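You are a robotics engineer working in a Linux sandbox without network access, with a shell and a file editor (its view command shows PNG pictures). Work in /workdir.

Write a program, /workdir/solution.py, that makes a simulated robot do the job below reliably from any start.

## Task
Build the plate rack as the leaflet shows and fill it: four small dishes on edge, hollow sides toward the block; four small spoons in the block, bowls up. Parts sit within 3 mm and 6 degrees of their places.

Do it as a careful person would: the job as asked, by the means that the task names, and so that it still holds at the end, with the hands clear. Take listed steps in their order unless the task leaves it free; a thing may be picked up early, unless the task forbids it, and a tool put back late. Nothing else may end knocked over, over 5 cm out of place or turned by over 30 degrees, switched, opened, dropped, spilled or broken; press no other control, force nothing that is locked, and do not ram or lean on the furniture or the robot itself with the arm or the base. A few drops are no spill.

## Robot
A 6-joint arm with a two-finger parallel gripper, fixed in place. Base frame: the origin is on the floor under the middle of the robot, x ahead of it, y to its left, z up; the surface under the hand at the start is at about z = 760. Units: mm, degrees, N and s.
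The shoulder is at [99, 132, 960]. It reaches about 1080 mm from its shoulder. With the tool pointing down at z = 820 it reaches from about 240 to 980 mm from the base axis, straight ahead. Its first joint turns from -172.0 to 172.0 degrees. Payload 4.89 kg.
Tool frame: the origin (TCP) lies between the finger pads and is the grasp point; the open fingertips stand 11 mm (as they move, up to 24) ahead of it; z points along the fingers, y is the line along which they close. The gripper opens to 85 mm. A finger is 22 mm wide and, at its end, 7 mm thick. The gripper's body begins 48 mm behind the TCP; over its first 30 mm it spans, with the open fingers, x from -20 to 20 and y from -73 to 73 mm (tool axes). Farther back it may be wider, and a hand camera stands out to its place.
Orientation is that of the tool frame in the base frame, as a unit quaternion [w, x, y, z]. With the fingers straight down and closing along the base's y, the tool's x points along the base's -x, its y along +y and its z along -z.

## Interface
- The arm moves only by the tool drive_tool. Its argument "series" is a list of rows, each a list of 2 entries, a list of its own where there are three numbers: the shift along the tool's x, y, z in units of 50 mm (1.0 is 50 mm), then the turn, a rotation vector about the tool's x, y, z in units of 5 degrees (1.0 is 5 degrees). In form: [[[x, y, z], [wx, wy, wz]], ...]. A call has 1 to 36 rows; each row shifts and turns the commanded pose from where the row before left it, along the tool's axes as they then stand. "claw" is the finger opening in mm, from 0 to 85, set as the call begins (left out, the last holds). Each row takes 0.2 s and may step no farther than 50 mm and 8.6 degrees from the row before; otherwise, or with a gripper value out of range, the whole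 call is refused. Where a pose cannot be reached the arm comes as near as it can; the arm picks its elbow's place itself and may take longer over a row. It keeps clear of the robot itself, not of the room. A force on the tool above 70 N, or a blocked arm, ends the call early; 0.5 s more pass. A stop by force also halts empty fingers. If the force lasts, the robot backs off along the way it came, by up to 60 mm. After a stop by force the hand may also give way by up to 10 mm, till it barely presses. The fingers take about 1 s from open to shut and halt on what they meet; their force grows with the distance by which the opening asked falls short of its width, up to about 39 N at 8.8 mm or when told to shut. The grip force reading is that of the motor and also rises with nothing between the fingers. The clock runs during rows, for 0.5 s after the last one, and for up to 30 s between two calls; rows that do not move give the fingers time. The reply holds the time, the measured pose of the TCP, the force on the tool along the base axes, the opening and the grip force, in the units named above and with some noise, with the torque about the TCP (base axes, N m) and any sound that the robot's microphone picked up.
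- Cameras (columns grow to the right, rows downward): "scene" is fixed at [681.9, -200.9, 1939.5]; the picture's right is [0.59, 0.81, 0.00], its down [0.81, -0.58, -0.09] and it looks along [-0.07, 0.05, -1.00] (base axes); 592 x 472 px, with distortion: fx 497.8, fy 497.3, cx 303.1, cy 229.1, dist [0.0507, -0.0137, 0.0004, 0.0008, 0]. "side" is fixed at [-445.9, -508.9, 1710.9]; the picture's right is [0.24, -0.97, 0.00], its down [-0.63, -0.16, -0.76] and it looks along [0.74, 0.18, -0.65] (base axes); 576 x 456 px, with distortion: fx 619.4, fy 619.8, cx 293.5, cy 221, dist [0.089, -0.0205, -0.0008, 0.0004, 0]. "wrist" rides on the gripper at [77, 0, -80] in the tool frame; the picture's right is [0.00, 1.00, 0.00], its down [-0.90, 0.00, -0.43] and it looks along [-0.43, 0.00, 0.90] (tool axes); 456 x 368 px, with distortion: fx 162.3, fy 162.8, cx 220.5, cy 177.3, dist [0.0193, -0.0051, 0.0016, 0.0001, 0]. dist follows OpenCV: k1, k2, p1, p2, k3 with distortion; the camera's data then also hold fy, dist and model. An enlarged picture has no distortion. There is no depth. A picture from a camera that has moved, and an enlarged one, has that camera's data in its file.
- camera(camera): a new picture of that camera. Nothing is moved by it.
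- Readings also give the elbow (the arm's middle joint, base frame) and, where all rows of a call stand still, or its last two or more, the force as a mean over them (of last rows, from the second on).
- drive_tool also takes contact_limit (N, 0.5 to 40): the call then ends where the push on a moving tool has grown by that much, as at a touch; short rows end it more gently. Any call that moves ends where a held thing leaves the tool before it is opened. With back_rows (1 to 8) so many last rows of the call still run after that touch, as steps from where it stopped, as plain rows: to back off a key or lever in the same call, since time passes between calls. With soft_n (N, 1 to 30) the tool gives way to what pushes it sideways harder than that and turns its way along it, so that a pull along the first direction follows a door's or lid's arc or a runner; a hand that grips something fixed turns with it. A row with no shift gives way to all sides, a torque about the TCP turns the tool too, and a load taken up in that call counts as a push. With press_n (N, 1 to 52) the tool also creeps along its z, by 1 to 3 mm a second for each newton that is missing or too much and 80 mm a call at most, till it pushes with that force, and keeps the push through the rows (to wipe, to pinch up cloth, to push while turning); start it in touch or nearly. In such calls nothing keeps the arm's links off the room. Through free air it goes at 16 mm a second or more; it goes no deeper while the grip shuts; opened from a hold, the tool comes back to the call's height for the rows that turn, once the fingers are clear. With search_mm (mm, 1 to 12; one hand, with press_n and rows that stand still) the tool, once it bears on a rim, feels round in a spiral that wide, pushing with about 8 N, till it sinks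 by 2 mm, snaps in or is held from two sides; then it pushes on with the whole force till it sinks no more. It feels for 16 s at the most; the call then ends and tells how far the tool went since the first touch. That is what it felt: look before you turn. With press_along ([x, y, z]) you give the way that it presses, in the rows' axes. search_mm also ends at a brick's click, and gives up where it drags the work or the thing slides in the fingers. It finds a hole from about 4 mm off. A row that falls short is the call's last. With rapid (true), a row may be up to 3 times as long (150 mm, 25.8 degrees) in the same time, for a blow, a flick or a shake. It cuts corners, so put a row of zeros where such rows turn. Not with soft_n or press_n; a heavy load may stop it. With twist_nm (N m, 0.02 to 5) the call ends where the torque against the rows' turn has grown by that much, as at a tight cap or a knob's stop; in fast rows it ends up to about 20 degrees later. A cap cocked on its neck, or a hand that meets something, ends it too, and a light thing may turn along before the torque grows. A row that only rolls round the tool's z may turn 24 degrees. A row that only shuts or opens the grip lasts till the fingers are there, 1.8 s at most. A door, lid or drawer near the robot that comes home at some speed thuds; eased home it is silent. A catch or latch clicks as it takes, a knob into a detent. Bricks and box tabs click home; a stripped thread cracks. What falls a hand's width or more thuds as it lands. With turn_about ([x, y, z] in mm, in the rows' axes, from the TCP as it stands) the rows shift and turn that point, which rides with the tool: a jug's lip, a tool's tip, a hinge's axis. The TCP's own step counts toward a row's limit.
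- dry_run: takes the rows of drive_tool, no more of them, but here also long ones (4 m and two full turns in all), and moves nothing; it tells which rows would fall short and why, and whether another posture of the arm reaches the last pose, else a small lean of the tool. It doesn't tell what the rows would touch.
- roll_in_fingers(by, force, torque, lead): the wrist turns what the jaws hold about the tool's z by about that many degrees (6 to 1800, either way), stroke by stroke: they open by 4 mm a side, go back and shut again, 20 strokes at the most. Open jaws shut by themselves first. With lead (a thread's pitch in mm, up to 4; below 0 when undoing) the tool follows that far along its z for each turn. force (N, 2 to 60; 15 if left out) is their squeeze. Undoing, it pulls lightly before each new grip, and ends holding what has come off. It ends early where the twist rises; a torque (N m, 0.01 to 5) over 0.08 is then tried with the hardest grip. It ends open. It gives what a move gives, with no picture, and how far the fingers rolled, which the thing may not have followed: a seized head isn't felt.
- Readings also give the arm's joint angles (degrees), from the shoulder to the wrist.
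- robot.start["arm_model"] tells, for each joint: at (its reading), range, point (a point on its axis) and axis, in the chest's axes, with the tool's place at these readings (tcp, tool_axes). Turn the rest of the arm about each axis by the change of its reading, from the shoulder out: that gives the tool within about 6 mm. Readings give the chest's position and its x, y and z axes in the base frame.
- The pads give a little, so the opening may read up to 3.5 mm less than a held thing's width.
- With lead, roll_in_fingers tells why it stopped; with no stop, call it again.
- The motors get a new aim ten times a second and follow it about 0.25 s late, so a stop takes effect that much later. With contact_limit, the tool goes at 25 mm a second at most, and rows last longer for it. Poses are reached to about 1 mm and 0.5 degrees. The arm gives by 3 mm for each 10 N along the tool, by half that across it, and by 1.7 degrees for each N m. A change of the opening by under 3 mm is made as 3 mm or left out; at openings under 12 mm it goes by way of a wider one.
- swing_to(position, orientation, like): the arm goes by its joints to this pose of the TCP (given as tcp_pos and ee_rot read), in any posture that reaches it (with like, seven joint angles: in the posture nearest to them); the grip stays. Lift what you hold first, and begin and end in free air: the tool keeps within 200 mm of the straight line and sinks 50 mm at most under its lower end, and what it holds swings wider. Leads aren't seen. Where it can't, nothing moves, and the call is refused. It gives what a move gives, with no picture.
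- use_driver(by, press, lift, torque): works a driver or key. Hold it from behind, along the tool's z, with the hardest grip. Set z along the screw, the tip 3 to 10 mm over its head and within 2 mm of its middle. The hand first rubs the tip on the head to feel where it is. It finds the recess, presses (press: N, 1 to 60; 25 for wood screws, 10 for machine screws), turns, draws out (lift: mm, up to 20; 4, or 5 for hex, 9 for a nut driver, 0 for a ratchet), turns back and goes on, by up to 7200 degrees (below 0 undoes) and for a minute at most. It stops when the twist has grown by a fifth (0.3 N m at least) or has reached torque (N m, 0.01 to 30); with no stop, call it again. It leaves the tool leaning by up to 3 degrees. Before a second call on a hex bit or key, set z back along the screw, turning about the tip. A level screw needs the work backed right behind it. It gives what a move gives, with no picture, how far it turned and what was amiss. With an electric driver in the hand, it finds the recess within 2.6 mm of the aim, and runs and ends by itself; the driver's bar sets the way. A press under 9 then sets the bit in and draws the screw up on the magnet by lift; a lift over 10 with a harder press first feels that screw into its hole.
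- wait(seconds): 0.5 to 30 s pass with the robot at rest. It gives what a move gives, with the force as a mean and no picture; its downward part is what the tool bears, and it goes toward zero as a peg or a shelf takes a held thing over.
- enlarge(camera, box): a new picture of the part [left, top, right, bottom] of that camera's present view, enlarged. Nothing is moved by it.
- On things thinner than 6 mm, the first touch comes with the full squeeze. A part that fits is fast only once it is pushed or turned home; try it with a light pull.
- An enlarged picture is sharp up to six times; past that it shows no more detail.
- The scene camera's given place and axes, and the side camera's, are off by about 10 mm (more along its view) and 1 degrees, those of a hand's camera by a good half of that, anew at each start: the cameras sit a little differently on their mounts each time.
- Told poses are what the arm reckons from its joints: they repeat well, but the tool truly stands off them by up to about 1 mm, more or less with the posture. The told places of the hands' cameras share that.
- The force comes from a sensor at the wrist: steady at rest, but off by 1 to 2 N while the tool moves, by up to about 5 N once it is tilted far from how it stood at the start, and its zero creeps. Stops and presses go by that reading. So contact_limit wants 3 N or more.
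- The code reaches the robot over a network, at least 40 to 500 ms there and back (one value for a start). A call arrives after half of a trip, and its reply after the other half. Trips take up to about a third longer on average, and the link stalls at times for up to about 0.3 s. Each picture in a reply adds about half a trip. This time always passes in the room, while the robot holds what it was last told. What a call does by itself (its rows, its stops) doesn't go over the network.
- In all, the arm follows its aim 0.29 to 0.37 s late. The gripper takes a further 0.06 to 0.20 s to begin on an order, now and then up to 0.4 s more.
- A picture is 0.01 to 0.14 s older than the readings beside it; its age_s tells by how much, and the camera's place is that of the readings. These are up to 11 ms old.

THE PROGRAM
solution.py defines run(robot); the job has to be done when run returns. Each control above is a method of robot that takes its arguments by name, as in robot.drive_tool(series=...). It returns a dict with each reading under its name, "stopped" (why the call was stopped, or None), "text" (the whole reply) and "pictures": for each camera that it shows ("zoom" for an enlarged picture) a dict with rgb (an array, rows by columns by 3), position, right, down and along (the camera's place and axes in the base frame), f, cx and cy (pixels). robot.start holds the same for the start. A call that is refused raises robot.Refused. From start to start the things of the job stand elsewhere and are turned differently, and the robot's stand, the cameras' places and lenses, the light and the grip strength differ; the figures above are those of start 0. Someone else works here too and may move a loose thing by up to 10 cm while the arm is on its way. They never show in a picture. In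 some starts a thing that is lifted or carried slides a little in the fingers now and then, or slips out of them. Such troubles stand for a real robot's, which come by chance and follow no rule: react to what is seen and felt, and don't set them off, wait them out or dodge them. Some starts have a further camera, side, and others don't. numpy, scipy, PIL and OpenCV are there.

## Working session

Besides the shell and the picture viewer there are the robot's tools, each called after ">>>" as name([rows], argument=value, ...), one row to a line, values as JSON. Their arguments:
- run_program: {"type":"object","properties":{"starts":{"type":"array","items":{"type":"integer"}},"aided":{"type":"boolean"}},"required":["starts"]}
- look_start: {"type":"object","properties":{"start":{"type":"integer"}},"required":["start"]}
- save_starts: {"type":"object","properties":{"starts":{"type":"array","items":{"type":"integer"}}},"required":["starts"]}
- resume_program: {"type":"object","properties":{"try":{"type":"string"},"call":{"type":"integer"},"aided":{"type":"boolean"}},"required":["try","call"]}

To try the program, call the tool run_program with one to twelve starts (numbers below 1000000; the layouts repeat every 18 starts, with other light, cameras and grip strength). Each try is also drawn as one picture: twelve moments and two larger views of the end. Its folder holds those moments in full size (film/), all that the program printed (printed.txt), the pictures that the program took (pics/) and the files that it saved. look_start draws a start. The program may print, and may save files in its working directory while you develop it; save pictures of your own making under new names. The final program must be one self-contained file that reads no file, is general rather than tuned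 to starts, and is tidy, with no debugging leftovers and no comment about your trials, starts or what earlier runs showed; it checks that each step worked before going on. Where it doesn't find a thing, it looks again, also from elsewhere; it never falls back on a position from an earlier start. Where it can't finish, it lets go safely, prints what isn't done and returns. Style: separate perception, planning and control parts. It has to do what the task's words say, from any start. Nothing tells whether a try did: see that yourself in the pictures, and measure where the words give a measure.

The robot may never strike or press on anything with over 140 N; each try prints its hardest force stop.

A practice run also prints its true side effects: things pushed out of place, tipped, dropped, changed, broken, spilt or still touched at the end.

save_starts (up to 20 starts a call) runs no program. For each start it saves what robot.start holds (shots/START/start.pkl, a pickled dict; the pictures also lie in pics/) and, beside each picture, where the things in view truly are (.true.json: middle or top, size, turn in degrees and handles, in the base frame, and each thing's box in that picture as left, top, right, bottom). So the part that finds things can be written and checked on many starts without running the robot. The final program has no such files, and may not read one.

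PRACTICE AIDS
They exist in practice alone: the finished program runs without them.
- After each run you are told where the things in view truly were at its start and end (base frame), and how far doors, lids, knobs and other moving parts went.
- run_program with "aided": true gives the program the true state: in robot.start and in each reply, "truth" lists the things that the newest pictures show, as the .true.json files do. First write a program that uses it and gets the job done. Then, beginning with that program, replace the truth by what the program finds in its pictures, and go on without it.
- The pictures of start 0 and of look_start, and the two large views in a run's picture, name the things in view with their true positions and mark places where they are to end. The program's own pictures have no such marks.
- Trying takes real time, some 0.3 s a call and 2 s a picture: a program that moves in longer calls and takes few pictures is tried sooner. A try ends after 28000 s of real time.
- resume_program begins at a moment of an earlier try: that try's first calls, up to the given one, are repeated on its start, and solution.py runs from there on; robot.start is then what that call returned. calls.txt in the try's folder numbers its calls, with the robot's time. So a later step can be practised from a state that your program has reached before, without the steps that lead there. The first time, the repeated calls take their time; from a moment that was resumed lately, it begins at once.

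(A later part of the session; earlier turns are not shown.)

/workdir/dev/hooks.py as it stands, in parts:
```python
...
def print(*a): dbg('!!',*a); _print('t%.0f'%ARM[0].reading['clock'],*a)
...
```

```bash
cd /workdir; wc -l solution.py; cat src/[0-9]*.py | cmp - solution.py && echo same_as_src; cmp solution.py runs/063_start147/solution.py && echo same_as_run; ls runs | tail -15; ls runs/063_start147
```

```text
2099 solution.py
same_as_src
same_as_run
059_start145
059_start146
063_start147
063_start148
063_start149
063_start150
063_start151
063_start152
063_start153
063_start154
063_start155
063_start156
063_start157
063_start158
made114
calls.txt
film
film.png
pics
printed.txt
solution.py
```

View /workdir/runs/063_start147/film.png

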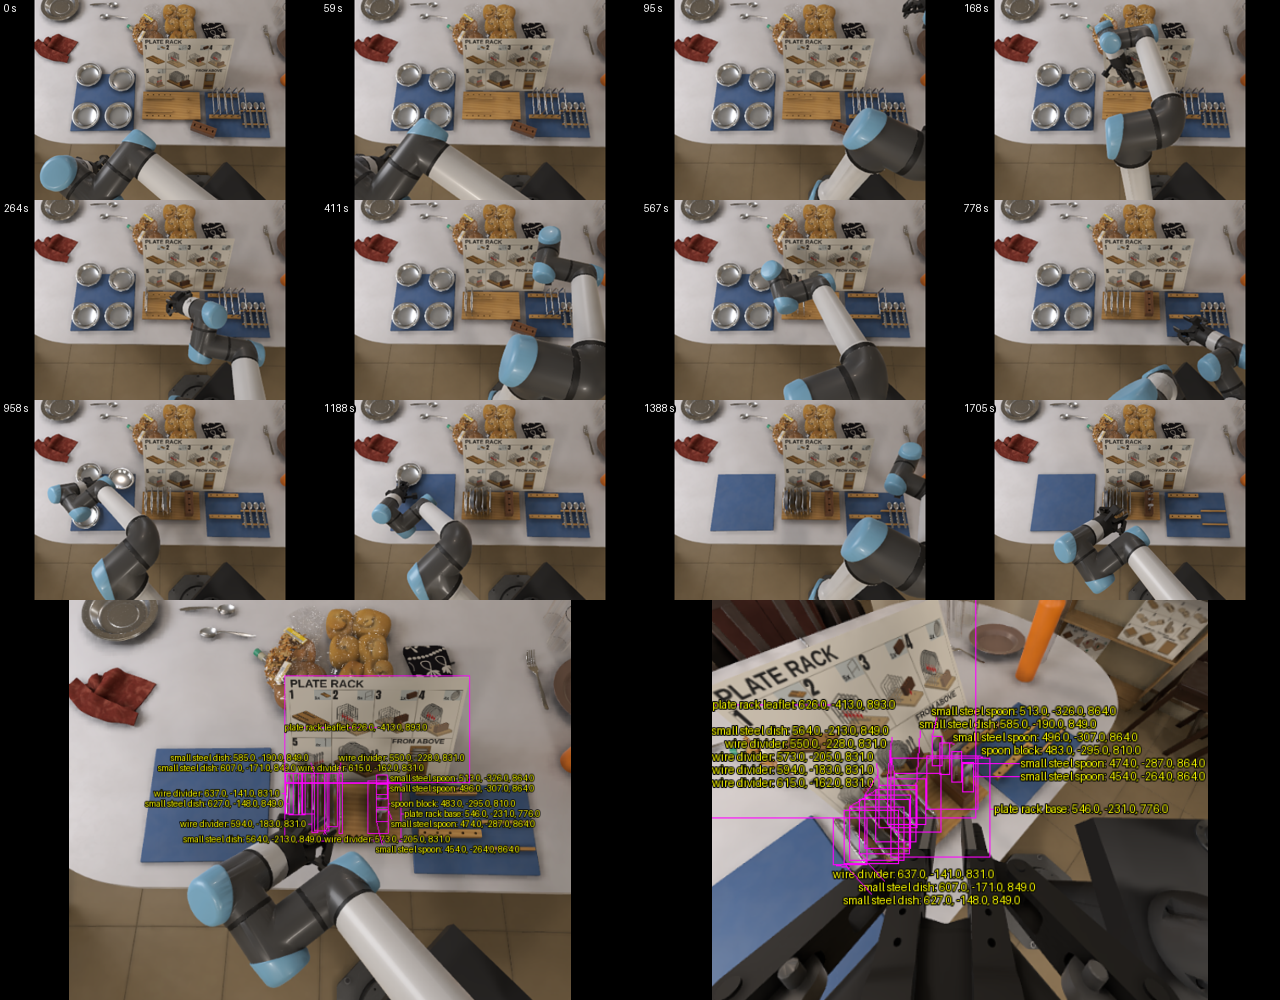

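```bash
cd /workdir; ls runs/063_start147/film; cat runs/063_start147/printed.txt | tail -60; ls start0 start0/pics
```

```text
00_0s.png
01_59s.png
02_95s.png
03_168s.png
04_264s.png
05_411s.png
06_567s.png
07_778s.png
08_958s.png
09_1188s.png
10_1388s.png
11_1705s.png
start0:
pics

start0/pics:
000_scene.json
000_scene.png
000_side.json
000_side.png
000_wrist.json
000_wrist.png
```

```bash
cd /workdir; ls dev shots 2>/dev/null | head -120; cat dev/dishstat.py; cat src/10_parts.py
```

```text
dev:
ba.py
body10.py
body11.py
cal3.pkl
cases.py
d.sh
dishstat.py
e1.py
e10.py
e11.py
e12.py
e13.py
e14.py
e15.py
e2.py
e3.py
e4.py
e5.py
e54.py
e55.py
e56.py
e57.py
e58.py
e6.py
e61.py
e7.py
e8.py
e9.py
ed.py
embed.py
feas.py
fit.py
he0.npy
head.py
hooks.py
kin.py
lib0.py
lib1.py
mk.sh
mkset.py
none.py
ortho.py
resume.py
seq.py
t1.py
t10.py
t11.py
t12.py
t13.py
t14.py
t15.py
t16.py
t17.py
t18.py
t19.py
t2.py
t20.py
t21.py
t22.py
t23.py
t24.py
t25.py
t26.py
t27.py
t28.py
t29.py
t3.py
t30.py
t31.py
t32.py
t33.py
t34.py
t35.py
t36.py
t37.py
t38.py
t39.py
t4.py
t40.py
t41.py
t42.py
t43.py
t44.py
t45.py
t46.py
t47.py
t48.py
t49.py
t5.py
t50.py
t51.py
t52.py
t53.py
t54.py
t55.py
t56.py
t57.py
t58.py
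t6.py
t60.py
t61.py
t62.py
t63.py
t64.py
t7.py
t70.py
t71.py
t72.py
t8.py
t9.py
tools.py
x1.py
x10.py
x2.py
x3.py
x4.py
x5.py
x6.py
x7.py
import sys,re,glob
for run in sys.argv[1:]:
  for f in sorted(glob.glob(f'runs/{run}_*/debug.txt')):
    L=[l.rstrip() for l in open(f) if 'dry run' not in l and 'no route' not in l]
    for i,l in enumerate(L):
        if '== take dish' in l:
            s=''; z=re.search(r'z \[(.*?)\]',l).group(1).split()[-1]
            for m in L[i+1:i+30]:
                if '== ' in m and 'deliver' not in m and 'release' not in m: break
                if ' creep' in m and 'c[' not in s: s+=' c['+re.search(r'\[(.*?)\]',m).group(1).split()[-1]+'] Fz '+re.search(r'F \[(.*?)\]',m).group(1).split()[-1]
                g=re.search(r'grip ([\d.]+) .* w ([\d.]+) g ([\d.]+)',m)
                if g and float(g[1])<8: s+=f' {g[1]}:{g[2]}/{float(g[3]):.0f}'
                g=re.search(r'load \[\d+\] q([\d.]+) \[(.*?)\] \[(.*?)\]',m)
                if g: s+=f' q{g[1]}({g[3].split()[-1]})'
                if 'deliver' in m: s+=' w'+m.split()[-1]
                if 'release' in m: s+=' OK'; break
                if '!!' in m: s+=' '+m.split('!!')[1][6:60]; break
            print(f.split('/')[1][9:],l.split()[0],z,s)


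# ----------------------------------------------------------------------------------------
# The parts: their outlines, their bulk and their places on the rack
# ----------------------------------------------------------------------------------------
# An outline has one row for each spot on an edge: place, direction, and a wire's radius.


def polyline(points, step, radius=0.0, closed=False):
    points, rows = np.asarray(points, float), []
    for a, b in zip(points, np.roll(points, -1, 0) if closed else points[1:]):
        count = max(1, round(np.linalg.norm(b - a) / step))
        rows += [np.r_[a + (b - a) * (i + 0.5) / count, unit(b - a), radius] for i in range(count)]
    return np.array(rows)


def arc(centre, first, second, count, begin=0, end=360, radius=0.0):
    """Part of the ellipse with the half axes first and second."""
    angles = np.radians(begin + (np.arange(count) + 0.5) / count * (end - begin))[:, None]
    cos, sin = np.cos(angles), np.sin(angles)
    return np.c_[centre + cos * first + sin * second, unit(cos * second - sin * first), np.full(count, radius)]


def rectangle(centre, half_x, half_y, step):
    signs = np.array([[-1, -1, 0], [1, -1, 0], [1, 1, 0], [-1, 1, 0]])
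    return polyline(centre + signs * [half_x, half_y, 0], step, closed=True)


def moved_outline(a, rows):
    return np.c_[apply(a, rows[:, :3]), rows[:, 3:6] @ a[:3, :3].T, rows[:, 6]]


def balls(points, radius):
    return np.c_[points, np.full(len(points), float(radius))]


def beads(a, b, count, radius):
    return balls(np.linspace(a, b, count), radius)


def moved_balls(a, spheres):
    return np.c_[apply(a, spheres[:, :3]), spheres[:, 3]]


class Solid(NamedTuple):
    """A box, or a cylinder about z if it is a disc."""
    pose: np.ndarray
    half: tuple
    disc: bool = False


def distances(spheres, solids):
    """How far each ball is from the nearest solid."""
    if not solids:
        return np.full(len(spheres), np.inf)
    poses = np.array([solid.pose for solid in solids])
    half = np.array([solid.half for solid in solids], float)
    discs = np.array([solid.disc for solid in solids])
    local = np.abs((spheres[:, :3] - poses[:, None, :3, 3]) @ poses[:, :3, :3])
    local[discs, :, 0] = np.hypot(local[discs, :, 0], local[discs, :, 1])
    local[discs, :, 1] = 0
    beyond = local - half[:, None]
    gaps = np.linalg.norm(np.maximum(beyond, 0), axis=2) + np.minimum(beyond.max(2), 0)
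    return gaps.min(0) - spheres[:, 3]


class Kind:
    """A kind of thing: its outline, solids for when it stands, and balls for when it is carried."""

    def __init__(self, name, outline, solids, spheres=np.zeros((0, 4)), twin=None):
        self.name, self.outline, self.solids, self.balls = name, outline, solids, spheres
        self.twins = [np.eye(4)] if twin is None else [np.eye(4), turn(twin, 180)]
        self.middle = (outline[:, :3].min(0) + outline[:, :3].max(0)) / 2
        self.normal = np.linalg.svd(outline[:, :3] - outline[:, :3].mean(0), full_matrices=False)[2][2]

    def hull(self, where, margin=0.0):
        """The corners of a box round a thing of this kind."""
        points = self.outline[:, :3]
        return apply(where, corners(*zip(points.min(0) - margin, points.max(0) + margin)))

    def bulk(self, where):
        return [solid._replace(pose=where @ solid.pose) for solid in self.solids]

    def lowest(self, where):
        return min(solid.pose[2, 3] - np.abs(solid.pose[2, :3]) @ solid.half for solid in self.bulk(where))


# The base: origin in the middle of its top, x toward the dowels.
BASE_HEIGHT, HOLE_Y, HOLE_RADIUS, HOLE_DEPTH = 20, 58, 3.2, 14
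DOWEL_X, DOWEL_Y, DOWEL_HEIGHT, RIB_Y = 90, 35, 12, 36
DIVIDER_ROW = (-125, -95, -65, -35, -5)
HOLES = corners(DIVIDER_ROW, [-HOLE_Y, HOLE_Y], [0])
BASE = Kind('base', rectangle((0, 0, 0), 150, 75, 7), [Solid(shift(0, 0, -10), (150, 75, 10))]
            + [Solid(shift(DOWEL_X, y, 6), (4, 4, 6), True) for y in (-DOWEL_Y, DOWEL_Y)]
            + [Solid(shift(-65, y, 3.5), (74, 4, 3.5)) for y in (-RIB_Y, RIB_Y)], twin=UP)


def base_silhouette(eye):
    """The base's outline from an eye given in its axes: where a side shows, its lower edge."""
    rows = BASE.outline.copy()
    rows[((eye - rows[:, :3]) * np.cross(rows[:, 3:6], UP)).sum(1) > 0, 2] -= BASE_HEIGHT
    return rows


# A divider: origin in the middle of its top bar, x along the bar, legs down.
WIRE, LEG, CROSSBAR = 2.8, 127, 80.2
WIRES = np.r_[
    polyline([[-48, 0, 0], [48, 0, 0]], 5, WIRE),
    polyline([[-54, 0, -CROSSBAR], [54, 0, -CROSSBAR]], 6, WIRE),
    polyline([[-58, 0, -11], [-58, 0, 5 - LEG]], 6, WIRE),
    polyline([[58, 0, -11], [58, 0, 5 - LEG]], 6, WIRE),
    arc([48, 0, -10], 10 * EX, 10 * UP, 3, 0, 90, WIRE),
    arc([-48, 0, -10], 10 * EX, 10 * UP, 3, 90, 180, WIRE)]
DIVIDER = Kind('divider', WIRES, [Solid(shift(0, 0, -62), (61, 3, 65))],
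               balls(np.r_[WIRES[::2, :3], corners([-58, 58], [0], [4 - LEG])], 4), UP)
SOCKETS = Solid(shift(0, 0, -118), (70, 18, 10))

# The block: origin in the middle of its top, x along its row of slots.
BLOCK_HEIGHT, SLOT_DEPTH = 60, 44
SLOT_ROW = (-45, -15, 15, 45)
BLOCK_TOP = rectangle((0, 0, 0), 60, 20, 4)
BLOCK = Kind('block', np.concatenate([BLOCK_TOP] + [rectangle((x, 0, 0), 2.5, 6.3, 3) for x in SLOT_ROW]),
             [Solid(shift(0, 0, -30), (60, 20, 30))],
             balls(corners([-52, -26, 0, 26, 52], [-12, 12], [-8, -30, -52]), 12), UP)

# A dish: origin in the middle of its rim, z out of the hollow.
RIM, BRIM, FLOOR, DISH_HEIGHT = 70.5, 58.5, 51, 18
DISH = Kind('dish', arc([0, 0, -0.7], 69.8 * EX, 69.8 * EY, 90),
            [Solid(shift(0, 0, -9), (RIM, RIM, 9), True)],
            np.r_[balls(arc([0, 0, -2], 66 * EX, 66 * EY, 20)[:, :3], 6),
                  balls(arc([0, 0, -10], 44 * EX, 44 * EY, 12)[:, :3], 10)])


def dish_profile(eye):
    """What shows of a dish from an eye in its rim's plane, given in its axes: its wall's sides and its floor."""
    facing, half = bearing(eye), np.degrees(np.arccos(BRIM / np.hypot(*eye[:2])))
    walls = [polyline([BRIM * heading(degrees) - 1.5 * UP, FLOOR * heading(degrees) - DISH_HEIGHT * UP], 1.5)[1:-1]
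             for degrees in (facing - half, facing + half)]
    floor = arc(-DISH_HEIGHT * UP, FLOOR * EX, FLOOR * EY, 24, facing - half + 12, facing + half - 12)
    return np.concatenate(walls + [floor])


# A spoon: origin in its middle, x toward the bowl, z across its flat.
SPOON_END, BOWL = 68, ([47.7, 0, 1.1], 20.4 * EX, 13.1 * EY)
SPOON = Kind('spoon', np.concatenate(
    [polyline([[30, 3.5 * s, 1], [-12, 5.5 * s, 1], [-65.5, 5.5 * s, 1], [-68, 3.5 * s, 1], [-68, 0, 1]], 3)
     for s in (1, -1)] + [arc(*BOWL, 28, -155, 155)]),
    [Solid(shift(-19, 0, 0), (49, 5.5, 1.5)), Solid(shift(48.5, 0, 0), (19.5, 13, 3))],
    np.r_[balls(corners(range(-63, 40, 14), [0], [0]), 6), balls(corners([42, 56], [0], [0]), 13)], EX)

# What shows of a spoon between the fingers: the handle's two ends and the shoulders of the bowl.
HELD_SPOON = np.concatenate(
    [polyline(np.multiply(points, [1, side, 1]), step) for side in (1, -1) for points, step in (
        ([[-36, 5.5, 1], [-65.5, 5.5, 1]], 2), ([[-68, 3.5, 1], [-68, 0, 1]], 0.8),
        ([[10, 4.45, 1], [26, 3.7, 1]], 2), ([[30, 2.5, 1], [30, 0, 1]], 0.8))]
    + [arc(*BOWL, 4, *ends) for ends in ((143, 160), (-160, -143))])

STEEL = (DIVIDER, DISH, SPOON)

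# The leaflet on its stand: origin in the middle of its foot, x to its right, y toward its back.
# Its outline is the boldest of its print: the base in the plan view and in the six pictures.
SHEET, LEAFLET_HEIGHT = turn(EX, 60), 266
PICTURED_BASES = ((-138.5, 171, 1), (-38, 150.5, 1), (63, 158, 1), (163.5, 149.5, 1), (-139, 25, 1), (-7.5, 19, 1.5))
LEAFLET = Kind('leaflet', moved_outline(SHEET, np.concatenate(
    [rectangle((126, 70.3, 0), 25.8, 51.6, 6)]
    + [polyline([x, y, 0] + size * np.array([[-57.7, 33, 0], [0, 0, 0], [33.5, 14.2, 0]]), 6)
       for x, y, size in PICTURED_BASES])),
    [Solid(SHEET @ shift(0, 154, -3), (214, 154, 6)), Solid(shift(0, 170, 110), (210, 40, 110))])


class Place:
    """Where on the base the leaflet wants a part, and the height below which it is hidden there."""

    def __init__(self, kind, where, sunk=0):
        self.kind, self.pose, self.sunk = kind, where, sunk


# The leaflet's steps, in their order.
STEPS = [
    [Place(DIVIDER, frame([x, 0, LEG - HOLE_DEPTH], UP, EY)) for x in DIVIDER_ROW],
    [Place(BLOCK, frame([DOWEL_X, 0, BLOCK_HEIGHT], UP, EY))],
    [Place(DISH, frame([x + 22.7, 0, RIM], EX, UP)) for x in DIVIDER_ROW[-2::-1]],
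    [Place(SPOON, frame([DOWEL_X, y, BLOCK_HEIGHT - SLOT_DEPTH + SPOON_END], EY, UP), BLOCK_HEIGHT) for y in SLOT_ROW]]
PLACES = [place for step in STEPS for place in step]


def above(height, where, rows):
    """The rows of an outline that lie above a height when it has that pose."""
    return rows[apply(where, rows[:, :3])[:, 2] > height]


def rack_outline(built, eye):
    """What shows well of the rack from an eye given in the base's axes: base, free holes and block."""
    parts = [base_silhouette(eye)]
    for place in STEPS[0]:
        if place not in built:
            parts += [arc([place.pose[0, 3], y, 0], HOLE_RADIUS * EX, HOLE_RADIUS * EY, 8) for y in (-HOLE_Y, HOLE_Y)]
    return np.concatenate(parts + [moved_outline(place.pose, BLOCK.outline) for place in built if place.kind is BLOCK])
```

View /workdir/start0/pics/000_side.png

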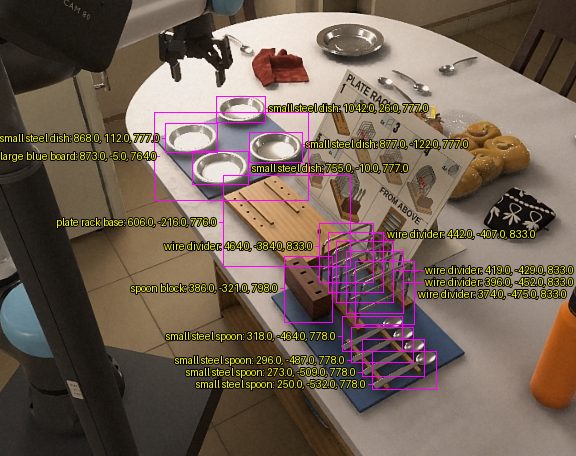

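>>> run_program(starts=[159,160,161,162,163,164,165,166,167,168,169,170])

```text
start 159: the program ran to its end; ended at 1554 s after 1025 calls; force stops 0; side effects: none; picture: runs/064_start159/film.png
truly, at the start (base frame, mm): plate rack base middle [629.0, -259.0, 776.0], turned -136.0 degrees; wire divider middle [500.0, -420.0, 833.0], turned -135.0 degrees; wire divider middle [477.0, -442.0, 833.0], turned -135.0 degrees; wire divider middle [454.0, -465.0, 833.0], turned -135.0 degrees; wire divider middle [432.0, -488.0, 833.0], turned -135.0 degrees; wire divider middle [409.0, -510.0, 833.0], turned -135.0 degrees; small steel dish middle [907.0, 73.0, 777.0], turned 45.0 degrees; small steel dish middle [789.0, -44.0, 777.0], turned 45.0 degrees; small steel dish middle [1071.0, -60.0, 777.0], turned -24.0 degrees; small steel dish middle [906.0, -161.0, 777.0], turned 45.0 degrees; spoon block middle [373.0, -373.0, 798.0], turned -45.0 degrees; small steel spoon middle [353.0, -499.0, 778.0], turned -135.0 degrees; small steel spoon middle [331.0, -522.0, 778.0], turned -135.0 degrees; small steel spoon middle [308.0, -545.0, 778.0], turned -135.0 degrees; small steel spoon middle [286.0, -567.0, 778.0], turned -135.0 degrees; plate rack leaflet middle [732.0, -449.0, 893.0], turned -135.0 degrees
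truly, at the end (base frame, mm): plate rack base middle [629.0, -259.0, 776.0], turned -136.0 degrees; wire divider middle [721.0, -171.0, 831.0], turned -136.0 degrees; wire divider middle [700.0, -192.0, 831.0], turned -136.0 degrees; wire divider middle [678.0, -213.0, 831.0], turned -136.0 degrees; wire divider middle [656.0, -233.0, 831.0], turned -136.0 degrees; wire divider middle [632.0, -256.0, 831.0], turned -136.0 degrees; small steel dish middle [690.0, -198.0, 850.0], turned -43.0 degrees; small steel dish middle [648.0, -241.0, 849.0], turned -47.0 degrees; small steel dish middle [712.0, -177.0, 850.0], turned -55.0 degrees; small steel dish middle [670.0, -221.0, 849.0], turned -46.0 degrees; spoon block middle [564.0, -322.0, 810.0], turned 44.0 degrees; small steel spoon middle [595.0, -356.0, 864.0], turned -136.0 degrees; small steel spoon middle [573.0, -332.0, 864.0], turned -136.0 degrees; small steel spoon middle [552.0, -310.0, 864.0], turned -136.0 degrees; small steel spoon middle [535.0, -291.0, 864.0], turned -136.0 degrees; plate rack leaflet middle [732.0, -449.0, 893.0], turned -135.0 degrees

start 160: the program ran to its end; ended at 1941 s after 1092 calls; force stops 0; side effects: none; picture: runs/064_start160/film.png
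truly, at the start (base frame, mm): plate rack base middle [625.0, -332.0, 776.0], turned -134.0 degrees; wire divider middle [500.0, -490.0, 833.0], turned -135.0 degrees; wire divider middle [477.0, -513.0, 833.0], turned -135.0 degrees; wire divider middle [454.0, -536.0, 833.0], turned -135.0 degrees; wire divider middle [432.0, -558.0, 833.0], turned -135.0 degrees; wire divider middle [409.0, -581.0, 833.0], turned -135.0 degrees; small steel dish middle [928.0, 7.0, 777.0], turned 37.0 degrees; small steel dish middle [795.0, -93.0, 777.0], turned 37.0 degrees; small steel dish middle [1028.0, -126.0, 777.0], turned 37.0 degrees; small steel dish middle [954.0, -294.0, 775.0], turned -147.0 degrees; spoon block middle [373.0, -443.0, 798.0], turned -45.0 degrees; small steel spoon middle [354.0, -570.0, 778.0], turned -135.0 degrees; small steel spoon middle [331.0, -593.0, 778.0], turned -135.0 degrees; small steel spoon middle [308.0, -615.0, 778.0], turned -135.0 degrees; small steel spoon middle [286.0, -638.0, 778.0], turned -135.0 degrees
truly, at the end (base frame, mm): plate rack base middle [624.0, -334.0, 776.0], turned -134.0 degrees; wire divider middle [713.0, -242.0, 831.0], turned -134.0 degrees; wire divider middle [692.0, -263.0, 831.0], turned -134.0 degrees; wire divider middle [671.0, -285.0, 831.0], turned -134.0 degrees; wire divider middle [650.0, -307.0, 831.0], turned -134.0 degrees; wire divider middle [627.0, -330.0, 831.0], turned -134.0 degrees; small steel dish middle [705.0, -251.0, 849.0], turned -40.0 degrees; small steel dish middle [643.0, -316.0, 849.0], turned -45.0 degrees; small steel dish middle [683.0, -272.0, 849.0], turned -46.0 degrees; small steel dish middle [663.0, -293.0, 849.0], turned 137.0 degrees; spoon block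 middle [561.0, -398.0, 810.0], turned 46.0 degrees; small steel spoon middle [594.0, -432.0, 864.0], turned -134.0 degrees; small steel spoon middle [574.0, -411.0, 864.0], turned -134.0 degrees; small steel spoon middle [552.0, -388.0, 864.0], turned -134.0 degrees; small steel spoon middle [530.0, -369.0, 864.0], turned -134.0 degrees; plate rack leaflet middle [732.0, -520.0, 893.0], turned -135.0 degrees
Dish: it is no longer where it was seen.

start 161: the program ran to its end; ended at 1773 s after 1140 calls; force stops 0; side effects: none; picture: runs/064_start161/film.png
truly, at the start (base frame, mm): plate rack base middle [538.0, -295.0, 776.0], turned -133.0 degrees; wire divider middle [394.0, -455.0, 833.0], turned -135.0 degrees; wire divider middle [371.0, -478.0, 833.0], turned -135.0 degrees; wire divider middle [348.0, -500.0, 833.0], turned -135.0 degrees; wire divider middle [326.0, -523.0, 833.0], turned -135.0 degrees; wire divider middle [303.0, -545.0, 833.0], turned -135.0 degrees; small steel dish middle [799.0, 35.0, 777.0], turned 46.0 degrees; small steel dish middle [685.0, -85.0, 777.0], turned 46.0 degrees; small steel dish middle [1003.0, -38.0, 776.0], turned -98.0 degrees; small steel dish middle [805.0, -199.0, 777.0], turned 46.0 degrees; spoon block middle [267.0, -408.0, 798.0], turned -45.0 degrees; small steel spoon middle [248.0, -535.0, 778.0], turned -135.0 degrees; small steel spoon middle [225.0, -557.0, 778.0], turned -135.0 degrees; small steel spoon middle [202.0, -580.0, 778.0], turned -135.0 degrees; small steel spoon middle [180.0, -603.0, 778.0], turned -135.0 degrees; small blue board middle [279.0, -513.0, 771.0], turned -135.0 degrees
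truly, at the end (base frame, mm): plate rack base middle [539.0, -295.0, 776.0], turned -133.0 degrees; wire divider middle [627.0, -202.0, 831.0], turned -133.0 degrees; wire divider middle [606.0, -224.0, 831.0], turned -133.0 degrees; wire divider middle [586.0, -246.0, 831.0], turned -133.0 degrees; wire divider middle [565.0, -268.0, 831.0], turned -133.0 degrees; wire divider middle [543.0, -291.0, 831.0], turned -133.0 degrees; small steel dish middle [596.0, -231.0, 850.0], turned -40.0 degrees; small steel dish middle [556.0, -275.0, 849.0], turned -43.0 degrees; small steel dish middle [618.0, -210.0, 849.0], turned 136.0 degrees; small steel dish middle [578.0, -254.0, 849.0], turned -44.0 degrees; spoon block middle [477.0, -361.0, 810.0], turned 47.0 degrees; small steel spoon middle [512.0, -393.0, 864.0], turned -133.0 degrees; small steel spoon middle [489.0, -373.0, 864.0], turned -133.0 degrees; small steel spoon middle [468.0, -352.0, 864.0], turned -133.0 degrees; small steel spoon middle [447.0, -332.0, 864.0], turned -133.0 degrees; plate rack leaflet middle [632.0, -482.0, 893.0], turned -135.0 degrees
Dish: it is no longer where it was seen.

start 162: the program ran to its end; ended at 1646 s after 987 calls; force stops 0; side effects: none; picture: runs/064_start162/film.png
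truly, at the start (base frame, mm): plate rack base middle [606.0, -216.0, 776.0], turned -132.0 degrees; wire divider middle [464.0, -384.0, 833.0], turned -135.0 degrees; wire divider middle [442.0, -407.0, 833.0], turned -135.0 degrees; wire divider middle [419.0, -430.0, 833.0], turned -135.0 degrees; wire divider middle [396.0, -452.0, 833.0], turned -135.0 degrees; wire divider middle [374.0, -475.0, 833.0], turned -135.0 degrees; small steel dish middle [868.0, 112.0, 777.0], turned 47.0 degrees; small steel dish middle [755.0, -10.0, 777.0], turned 47.0 degrees; small steel dish middle [1042.0, 26.0, 777.0], turned 57.0 degrees; small steel dish middle [877.0, -123.0, 777.0], turned 47.0 degrees; spoon block middle [386.0, -321.0, 798.0], turned -48.0 degrees; small steel spoon middle [318.0, -464.0, 778.0], turned -135.0 degrees; small steel spoon middle [296.0, -487.0, 778.0], turned -135.0 degrees; small steel spoon middle [273.0, -509.0, 778.0], turned -135.0 degrees; small steel spoon middle [250.0, -532.0, 778.0], turned -135.0 degrees; small blue board middle [350.0, -442.0, 771.0], turned -135.0 degrees
truly, at the end (base frame, mm): plate rack base middle [606.0, -216.0, 776.0], turned -132.0 degrees; wire divider middle [691.0, -120.0, 831.0], turned -132.0 degrees; wire divider middle [671.0, -142.0, 831.0], turned -132.0 degrees; wire divider middle [651.0, -165.0, 831.0], turned -132.0 degrees; wire divider middle [632.0, -188.0, 831.0], turned -132.0 degrees; wire divider middle [610.0, -212.0, 831.0], turned -132.0 degrees; small steel dish middle [662.0, -150.0, 850.0], turned -39.0 degrees; small steel dish middle [624.0, -196.0, 849.0], turned -42.0 degrees; small steel dish middle [685.0, -130.0, 850.0], turned -42.0 degrees; small steel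 dish middle [644.0, -173.0, 849.0], turned -40.0 degrees; spoon block middle [547.0, -283.0, 810.0], turned 48.0 degrees; small steel spoon middle [583.0, -316.0, 864.0], turned -132.0 degrees; small steel spoon middle [559.0, -295.0, 864.0], turned -132.0 degrees; small steel spoon middle [537.0, -275.0, 864.0], turned -132.0 degrees; small steel spoon middle [515.0, -256.0, 864.0], turned -131.0 degrees; plate rack leaflet middle [696.0, -414.0, 893.0], turned -135.0 degrees

start 163: the program ran to its end; ended at 1737 s after 1055 calls; force stops 0; side effects: none; picture: runs/064_start163/film.png
truly, at the start (base frame, mm): plate rack base middle [533.0, -216.0, 776.0], turned -138.0 degrees; wire divider middle [394.0, -384.0, 833.0], turned -135.0 degrees; wire divider middle [371.0, -407.0, 833.0], turned -135.0 degrees; wire divider middle [348.0, -430.0, 833.0], turned -135.0 degrees; wire divider middle [326.0, -452.0, 833.0], turned -135.0 degrees; wire divider middle [303.0, -475.0, 833.0], turned -135.0 degrees; small steel dish middle [800.0, 118.0, 777.0], turned 54.0 degrees; small steel dish middle [702.0, -15.0, 777.0], turned 54.0 degrees; small steel dish middle [995.0, 7.0, 777.0], turned 132.0 degrees; small steel dish middle [836.0, -114.0, 777.0], turned 54.0 degrees; spoon block middle [267.0, -337.0, 798.0], turned -45.0 degrees; small steel spoon middle [247.0, -464.0, 778.0], turned -135.0 degrees; small steel spoon middle [225.0, -487.0, 778.0], turned -135.0 degrees; small steel spoon middle [202.0, -509.0, 778.0], turned -135.0 degrees; small steel spoon middle [180.0, -532.0, 778.0], turned -135.0 degrees; large blue board middle [818.0, 2.0, 764.0], turned -126.0 degrees
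truly, at the end (base frame, mm): plate rack base middle [534.0, -216.0, 776.0], turned -139.0 degrees; wire divider middle [630.0, -131.0, 831.0], turned -139.0 degrees; wire divider middle [607.0, -151.0, 831.0], turned -139.0 degrees; wire divider middle [585.0, -171.0, 831.0], turned -139.0 degrees; wire divider middle [562.0, -191.0, 831.0], turned -139.0 degrees; wire divider middle [538.0, -213.0, 831.0], turned -139.0 degrees; small steel dish middle [599.0, -161.0, 849.0], turned -46.0 degrees; small steel dish middle [554.0, -199.0, 849.0], turned -45.0 degrees; small steel dish middle [622.0, -140.0, 850.0], turned -12.0 degrees; small steel dish middle [577.0, -181.0, 850.0], turned -40.0 degrees; spoon block middle [466.0, -276.0, 810.0], turned 42.0 degrees; small steel spoon middle [498.0, -312.0, 864.0], turned -138.0 degrees; small steel spoon middle [477.0, -289.0, 864.0], turned -138.0 degrees; small steel spoon middle [458.0, -266.0, 864.0], turned -138.0 degrees; small steel spoon middle [438.0, -244.0, 864.0], turned -139.0 degrees; plate rack leaflet middle [625.0, -414.0, 893.0], turned -135.0 degrees
Block: it is no longer where it was seen.

start 164: the program ran to its end; ended at 2357 s after 1462 calls; force stops 0; side effects: none; picture: runs/064_start164/film.png
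truly, at the start (base frame, mm): plate rack base middle [526.0, -202.0, 776.0], turned -144.0 degrees; wire divider middle [394.0, -384.0, 833.0], turned -135.0 degrees; wire divider middle [371.0, -407.0, 833.0], turned -135.0 degrees; wire divider middle [348.0, -429.0, 833.0], turned -135.0 degrees; wire divider middle [326.0, -452.0, 833.0], turned -135.0 degrees; wire divider middle [303.0, -475.0, 833.0], turned -135.0 degrees; small steel dish middle [800.0, 118.0, 777.0], turned 45.0 degrees; small steel dish middle [683.0, 0.0, 777.0], turned 45.0 degrees; small steel dish middle [1005.0, 10.0, 777.0], turned -126.0 degrees; small steel dish middle [859.0, -168.0, 777.0], turned 48.0 degrees; spoon block middle [267.0, -337.0, 798.0], turned -45.0 degrees; small steel spoon middle [248.0, -464.0, 778.0], turned -135.0 degrees; small steel spoon middle [225.0, -487.0, 778.0], turned -135.0 degrees; small steel spoon middle [202.0, -509.0, 778.0], turned -135.0 degrees; small steel spoon middle [180.0, -532.0, 778.0], turned -135.0 degrees; plate rack leaflet middle [617.0, -425.0, 893.0], turned -136.0 degrees
truly, at the end (base frame, mm): plate rack base middle [525.0, -202.0, 776.0], turned -145.0 degrees; wire divider middle [631.0, -129.0, 831.0], turned -145.0 degrees; wire divider middle [606.0, -147.0, 831.0], turned -145.0 degrees; wire divider middle [581.0, -164.0, 831.0], turned -145.0 degrees; wire divider middle [557.0, -181.0, 831.0], turned -145.0 degrees; wire divider middle [529.0, -199.0, 831.0], turned -145.0 degrees; small steel dish middle [596.0, -153.0, 849.0], turned -54.0 degrees; small steel dish middle [547.0, -187.0, 849.0], turned -56.0 degrees; small steel dish middle [621.0, -136.0, 849.0], turned 125.0 degrees; small steel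 dish middle [571.0, -169.0, 849.0], turned -52.0 degrees; spoon block middle [451.0, -254.0, 810.0], turned 35.0 degrees; small steel spoon middle [479.0, -294.0, 864.0], turned -145.0 degrees; small steel spoon middle [460.0, -267.0, 864.0], turned -145.0 degrees; small steel spoon middle [444.0, -245.0, 864.0], turned -145.0 degrees; small steel spoon middle [427.0, -220.0, 864.0], turned -145.0 degrees; plate rack leaflet middle [617.0, -425.0, 893.0], turned -136.0 degrees
Spoon: it is not in the fingers as it should be.
Spoon: the arm was stopped: stopped in row 13: the held thing left the tool; the commanded pose is now the measured one.
Spoon: it does not come up.
Spoon: it does not come up.

start 165: the program ran to its end; ended at 1766 s after 1094 calls; force stops 0; side effects: none; picture: runs/064_start165/film.png
truly, at the start (base frame, mm): plate rack base middle [544.0, -233.0, 776.0], turned -135.0 degrees; wire divider middle [394.0, -384.0, 833.0], turned -135.0 degrees; wire divider middle [371.0, -407.0, 833.0], turned -135.0 degrees; wire divider middle [348.0, -429.0, 833.0], turned -135.0 degrees; wire divider middle [326.0, -452.0, 833.0], turned -135.0 degrees; wire divider middle [303.0, -475.0, 833.0], turned -135.0 degrees; small steel dish middle [811.0, 118.0, 777.0], turned 46.0 degrees; small steel dish middle [696.0, -1.0, 777.0], turned 46.0 degrees; small steel dish middle [986.0, -35.0, 777.0], turned -113.0 degrees; small steel dish middle [838.0, -145.0, 777.0], turned 53.0 degrees; spoon block middle [342.0, -253.0, 796.0], turned -66.0 degrees; small steel spoon middle [248.0, -464.0, 778.0], turned -135.0 degrees; small steel spoon middle [225.0, -487.0, 778.0], turned -135.0 degrees; small steel spoon middle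 [202.0, -509.0, 778.0], turned -135.0 degrees; small steel spoon middle [180.0, -532.0, 778.0], turned -135.0 degrees; large blue board middle [813.0, 1.0, 764.0], turned -134.0 degrees
truly, at the end (base frame, mm): plate rack base middle [544.0, -233.0, 776.0], turned -135.0 degrees; wire divider middle [635.0, -143.0, 831.0], turned -135.0 degrees; wire divider middle [614.0, -164.0, 831.0], turned -135.0 degrees; wire divider middle [593.0, -185.0, 831.0], turned -135.0 degrees; wire divider middle [571.0, -206.0, 831.0], turned -135.0 degrees; wire divider middle [548.0, -230.0, 831.0], turned -135.0 degrees; small steel dish middle [606.0, -172.0, 849.0], turned -43.0 degrees; small steel dish middle [563.0, -215.0, 849.0], turned -46.0 degrees; small steel dish middle [626.0, -150.0, 849.0], turned 136.0 degrees; small steel dish middle [583.0, -194.0, 849.0], turned -45.0 degrees; spoon block middle [481.0, -296.0, 810.0], turned -135.0 degrees; small steel spoon middle [513.0, -328.0, 864.0], turned -135.0 degrees; small steel spoon middle [493.0, -309.0, 864.0], turned -135.0 degrees; small steel spoon middle [473.0, -288.0, 864.0], turned -135.0 degrees; small steel spoon middle [451.0, -267.0, 864.0], turned -135.0 degrees; plate rack leaflet middle [626.0, -413.0, 893.0], turned -135.0 degrees
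Dish: it is no longer where it was seen.

start 166: the program ran to its end; ended at 1519 s after 982 calls; force stops 0; side effects: none; picture: runs/064_start166/film.png
truly, at the start (base frame, mm): plate rack base middle [651.0, -339.0, 776.0], turned -135.0 degrees; wire divider middle [500.0, -490.0, 833.0], turned -135.0 degrees; wire divider middle [477.0, -513.0, 833.0], turned -135.0 degrees; wire divider middle [454.0, -536.0, 833.0], turned -135.0 degrees; wire divider middle [432.0, -558.0, 833.0], turned -135.0 degrees; wire divider middle [409.0, -581.0, 833.0], turned -135.0 degrees; small steel dish middle [926.0, 21.0, 777.0], turned 43.0 degrees; small steel dish middle [804.0, -92.0, 777.0], turned 43.0 degrees; small steel dish middle [1085.0, -74.0, 777.0], turned -145.0 degrees; small steel dish middle [957.0, -231.0, 777.0], turned 52.0 degrees; spoon block middle [491.0, -296.0, 790.0], turned 101.0 degrees; small steel spoon middle [354.0, -570.0, 778.0], turned -135.0 degrees; small steel spoon middle [331.0, -593.0, 778.0], turned -135.0 degrees; small steel spoon middle [308.0, -615.0, 778.0], turned -135.0 degrees; small steel spoon middle [286.0, -638.0, 778.0], turned -135.0 degrees; small blue board middle [385.0, -548.0, 771.0], turned -135.0 degrees
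truly, at the end (base frame, mm): plate rack base middle [653.0, -338.0, 776.0], turned -136.0 degrees; wire divider middle [746.0, -250.0, 831.0], turned -136.0 degrees; wire divider middle [724.0, -271.0, 831.0], turned -136.0 degrees; wire divider middle [702.0, -292.0, 831.0], turned -136.0 degrees; wire divider middle [681.0, -312.0, 831.0], turned -136.0 degrees; wire divider middle [657.0, -335.0, 831.0], turned -137.0 degrees; small steel dish middle [715.0, -278.0, 850.0], turned -44.0 degrees; small steel dish middle [670.0, -318.0, 850.0], turned -46.0 degrees; small steel dish middle [737.0, -257.0, 849.0], turned 133.0 degrees; small steel dish middle [693.0, -298.0, 849.0], turned -45.0 degrees; spoon block middle [589.0, -401.0, 810.0], turned 44.0 degrees; small steel spoon middle [619.0, -432.0, 864.0], turned -136.0 degrees; small steel spoon middle [600.0, -414.0, 864.0], turned -136.0 degrees; small steel spoon middle [580.0, -391.0, 864.0], turned -136.0 degrees; small steel spoon middle [557.0, -367.0, 864.0], turned -136.0 degrees; plate rack leaflet middle [732.0, -520.0, 893.0], turned -135.0 degrees

start 167: the program ran to its end; ended at 1689 s after 1122 calls; force stops 0; side effects: none; picture: runs/064_start167/film.png
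truly, at the start (base frame, mm): plate rack base middle [644.0, -330.0, 776.0], turned -137.0 degrees; wire divider middle [500.0, -490.0, 833.0], turned -135.0 degrees; wire divider middle [477.0, -513.0, 833.0], turned -135.0 degrees; wire divider middle [454.0, -536.0, 833.0], turned -135.0 degrees; wire divider middle [432.0, -558.0, 833.0], turned -135.0 degrees; wire divider middle [409.0, -581.0, 833.0], turned -135.0 degrees; small steel dish middle [929.0, 10.0, 777.0], turned 46.0 degrees; small steel dish middle [814.0, -109.0, 777.0], turned 46.0 degrees; small steel dish middle [1048.0, -105.0, 777.0], turned 46.0 degrees; small steel dish middle [985.0, -289.0, 776.0], turned -141.0 degrees; spoon block middle [381.0, -416.0, 798.0], turned 162.0 degrees; small steel spoon middle [354.0, -570.0, 778.0], turned -135.0 degrees; small steel spoon middle [331.0, -593.0, 778.0], turned -135.0 degrees; small steel spoon middle [308.0, -615.0, 778.0], turned -135.0 degrees; small steel spoon middle [286.0, -638.0, 778.0], turned -135.0 degrees
truly, at the end (base frame, mm): plate rack base middle [652.0, -336.0, 776.0], turned -140.0 degrees; wire divider middle [749.0, -253.0, 831.0], turned -140.0 degrees; wire divider middle [726.0, -273.0, 831.0], turned -140.0 degrees; wire divider middle [703.0, -292.0, 831.0], turned -140.0 degrees; wire divider middle [681.0, -312.0, 831.0], turned -140.0 degrees; wire divider middle [656.0, -333.0, 831.0], turned -140.0 degrees; small steel dish middle [716.0, -278.0, 850.0], turned -47.0 degrees; small steel dish middle [673.0, -321.0, 850.0], turned -46.0 degrees; small steel dish middle [739.0, -258.0, 850.0], turned -49.0 degrees; small steel dish middle [693.0, -298.0, 850.0], turned 132.0 degrees; spoon block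 middle [583.0, -394.0, 810.0], turned -139.0 degrees; small steel spoon middle [615.0, -431.0, 864.0], turned -139.0 degrees; small steel spoon middle [594.0, -407.0, 864.0], turned -139.0 degrees; small steel spoon middle [574.0, -382.0, 864.0], turned -139.0 degrees; small steel spoon middle [555.0, -361.0, 864.0], turned -139.0 degrees; plate rack leaflet middle [732.0, -520.0, 893.0], turned -135.0 degrees
Dish: it is no longer where it was seen.

start 168: the program ran to its end; ended at 1279 s after 982 calls; force stops 0; side effects: none; picture: runs/064_start168/film.png
truly, at the start (base frame, mm): plate rack base middle [509.0, -269.0, 776.0], turned -135.0 degrees; wire divider middle [358.0, -420.0, 833.0], turned -135.0 degrees; wire divider middle [336.0, -442.0, 833.0], turned -135.0 degrees; wire divider middle [313.0, -465.0, 833.0], turned -135.0 degrees; wire divider middle [290.0, -487.0, 833.0], turned -135.0 degrees; wire divider middle [268.0, -510.0, 833.0], turned -135.0 degrees; small steel dish middle [765.0, 73.0, 777.0], turned 45.0 degrees; small steel dish middle [648.0, -44.0, 777.0], turned 45.0 degrees; small steel dish middle [938.0, -48.0, 777.0], turned 80.0 degrees; small steel dish middle [798.0, -208.0, 777.0], turned -124.0 degrees; spoon block middle [344.0, -240.0, 790.0], turned 110.0 degrees; small steel spoon middle [212.0, -499.0, 778.0], turned -135.0 degrees; small steel spoon middle [189.0, -522.0, 778.0], turned -135.0 degrees; small steel spoon middle [167.0, -545.0, 778.0], turned -135.0 degrees; small steel spoon middle [144.0, -567.0, 778.0], turned -135.0 degrees; large blue board middle [765.0, -44.0, 764.0], turned -135.0 degrees
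truly, at the end (base frame, mm): plate rack base middle [509.0, -268.0, 776.0], turned -135.0 degrees; wire divider middle [600.0, -179.0, 831.0], turned -135.0 degrees; wire divider middle [578.0, -200.0, 831.0], turned -135.0 degrees; wire divider middle [557.0, -221.0, 831.0], turned -135.0 degrees; wire divider middle [535.0, -242.0, 831.0], turned -135.0 degrees; wire divider middle [510.0, -267.0, 831.0], turned -135.0 degrees; small steel dish middle [570.0, -208.0, 849.0], turned -43.0 degrees; small steel dish middle [527.0, -250.0, 849.0], turned -46.0 degrees; small steel dish middle [590.0, -185.0, 850.0], turned -42.0 degrees; small steel dish middle [549.0, -229.0, 849.0], turned 141.0 degrees; spoon block middle [445.0, -332.0, 810.0], turned 45.0 degrees; small steel spoon middle [478.0, -366.0, 864.0], turned -135.0 degrees; small steel spoon middle [455.0, -342.0, 864.0], turned -135.0 degrees; small steel spoon middle [436.0, -324.0, 864.0], turned -136.0 degrees; small steel spoon middle [413.0, -299.0, 864.0], turned -135.0 degrees; plate rack leaflet middle [590.0, -449.0, 893.0], turned -135.0 degrees

start 169: the program ran to its end; ended at 1804 s after 1159 calls; force stops 0; side effects: none; picture: runs/064_start169/film.png
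truly, at the start (base frame, mm): plate rack base middle [580.0, -269.0, 776.0], turned -135.0 degrees; wire divider middle [429.0, -420.0, 833.0], turned -135.0 degrees; wire divider middle [406.0, -442.0, 833.0], turned -135.0 degrees; wire divider middle [384.0, -465.0, 833.0], turned -135.0 degrees; wire divider middle [361.0, -487.0, 833.0], turned -135.0 degrees; wire divider middle [338.0, -510.0, 833.0], turned -135.0 degrees; small steel dish middle [852.0, 81.0, 777.0], turned 40.0 degrees; small steel dish middle [724.0, -25.0, 777.0], turned 40.0 degrees; small steel dish middle [1025.0, -77.0, 777.0], turned -34.0 degrees; small steel dish middle [831.0, -152.0, 777.0], turned 40.0 degrees; spoon block middle [315.0, -332.0, 798.0], turned -64.0 degrees; small steel spoon middle [283.0, -499.0, 778.0], turned -135.0 degrees; small steel spoon middle [260.0, -522.0, 778.0], turned -135.0 degrees; small steel spoon middle [238.0, -545.0, 778.0], turned -135.0 degrees; small steel spoon middle [215.0, -567.0, 778.0], turned -135.0 degrees; plate rack leaflet middle [661.0, -449.0, 893.0], turned -135.0 degrees
truly, at the end (base frame, mm): plate rack base middle [580.0, -269.0, 776.0], turned -135.0 degrees; wire divider middle [671.0, -179.0, 831.0], turned -135.0 degrees; wire divider middle [650.0, -200.0, 831.0], turned -135.0 degrees; wire divider middle [628.0, -222.0, 831.0], turned -135.0 degrees; wire divider middle [607.0, -243.0, 831.0], turned -135.0 degrees; wire divider middle [584.0, -266.0, 831.0], turned -135.0 degrees; small steel dish middle [643.0, -210.0, 850.0], turned -43.0 degrees; small steel dish middle [622.0, -231.0, 850.0], turned -43.0 degrees; small steel dish middle [663.0, -188.0, 850.0], turned -173.0 degrees; small steel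 dish middle [598.0, -250.0, 849.0], turned -39.0 degrees; spoon block middle [516.0, -333.0, 810.0], turned 45.0 degrees; small steel spoon middle [549.0, -366.0, 864.0], turned -135.0 degrees; small steel spoon middle [529.0, -344.0, 864.0], turned -135.0 degrees; small steel spoon middle [507.0, -324.0, 864.0], turned -135.0 degrees; small steel spoon middle [486.0, -303.0, 864.0], turned -135.0 degrees; plate rack leaflet middle [661.0, -449.0, 893.0], turned -135.0 degrees
Dish: it is not in the fingers as it should be.

start 170: the program ran to its end; ended at 1903 s after 1081 calls; force stops 0; side effects: none; picture: runs/064_start170/film.png
truly, at the start (base frame, mm): plate rack base middle [615.0, -163.0, 776.0], turned -135.0 degrees; wire divider middle [464.0, -313.0, 833.0], turned -135.0 degrees; wire divider middle [442.0, -336.0, 833.0], turned -135.0 degrees; wire divider middle [419.0, -359.0, 833.0], turned -135.0 degrees; wire divider middle [396.0, -381.0, 833.0], turned -135.0 degrees; wire divider middle [374.0, -404.0, 833.0], turned -135.0 degrees; small steel dish middle [880.0, 183.0, 777.0], turned 45.0 degrees; small steel dish middle [762.0, 67.0, 777.0], turned 45.0 degrees; small steel dish middle [1053.0, 85.0, 777.0], turned 61.0 degrees; small steel dish middle [878.0, -51.0, 777.0], turned 45.0 degrees; spoon block middle [463.0, -136.0, 790.0], turned -38.0 degrees; small steel spoon middle [318.0, -393.0, 778.0], turned -135.0 degrees; small steel spoon middle [296.0, -416.0, 778.0], turned -135.0 degrees; small steel spoon middle [273.0, -438.0, 778.0], turned -135.0 degrees; small steel spoon middle [250.0, -461.0, 778.0], turned -135.0 degrees; large blue board middle [879.0, 66.0, 764.0], turned -135.0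 degrees
truly, at the end (base frame, mm): plate rack base middle [615.0, -163.0, 776.0], turned -135.0 degrees; wire divider middle [706.0, -72.0, 831.0], turned -135.0 degrees; wire divider middle [685.0, -94.0, 831.0], turned -135.0 degrees; wire divider middle [663.0, -115.0, 831.0], turned -135.0 degrees; wire divider middle [642.0, -136.0, 831.0], turned -135.0 degrees; wire divider middle [619.0, -159.0, 831.0], turned -135.0 degrees; small steel dish middle [676.0, -102.0, 849.0], turned -43.0 degrees; small steel dish middle [634.0, -144.0, 849.0], turned -46.0 degrees; small steel dish middle [697.0, -80.0, 849.0], turned -45.0 degrees; small steel dish middle [654.0, -122.0, 850.0], turned -45.0 degrees; spoon block middle [552.0, -226.0, 810.0], turned 45.0 degrees; small steel spoon middle [585.0, -260.0, 864.0], turned -136.0 degrees; small steel spoon middle [565.0, -240.0, 864.0], turned -135.0 degrees; small steel spoon middle [544.0, -218.0, 864.0], turned -135.0 degrees; small steel spoon middle [520.0, -193.0, 864.0], turned -136.0 degrees; plate rack leaflet middle [718.0, -324.0, 893.0], turned -135.0 degrees
Dish: it is no longer where it was seen.
```

```bash
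cd /workdir; ls runs/064_start159/pics | tail -8; ls runs/064_start159/pics | wc -l; tail -5 runs/064_start159/calls.txt; python3 - <<'E'
from PIL import Image
import glob
f=sorted(glob.glob('runs/064_start159/film/*'))[-1]
print(f, Image.open(f).size)
E
```

```text
979_zoom.json
979_zoom.png
987_zoom.json
987_zoom.png
992_zoom.json
992_zoom.png
997_zoom.json
997_zoom.png
346
1021 1545.6 s drive_tool
1022 1549.9 s drive_tool
1023 1550.8 s drive_tool
1024 1550.9 s enlarge
1025 1554.2 s drive_tool
runs/064_start159/film/11_1554s.png (640, 400)
```

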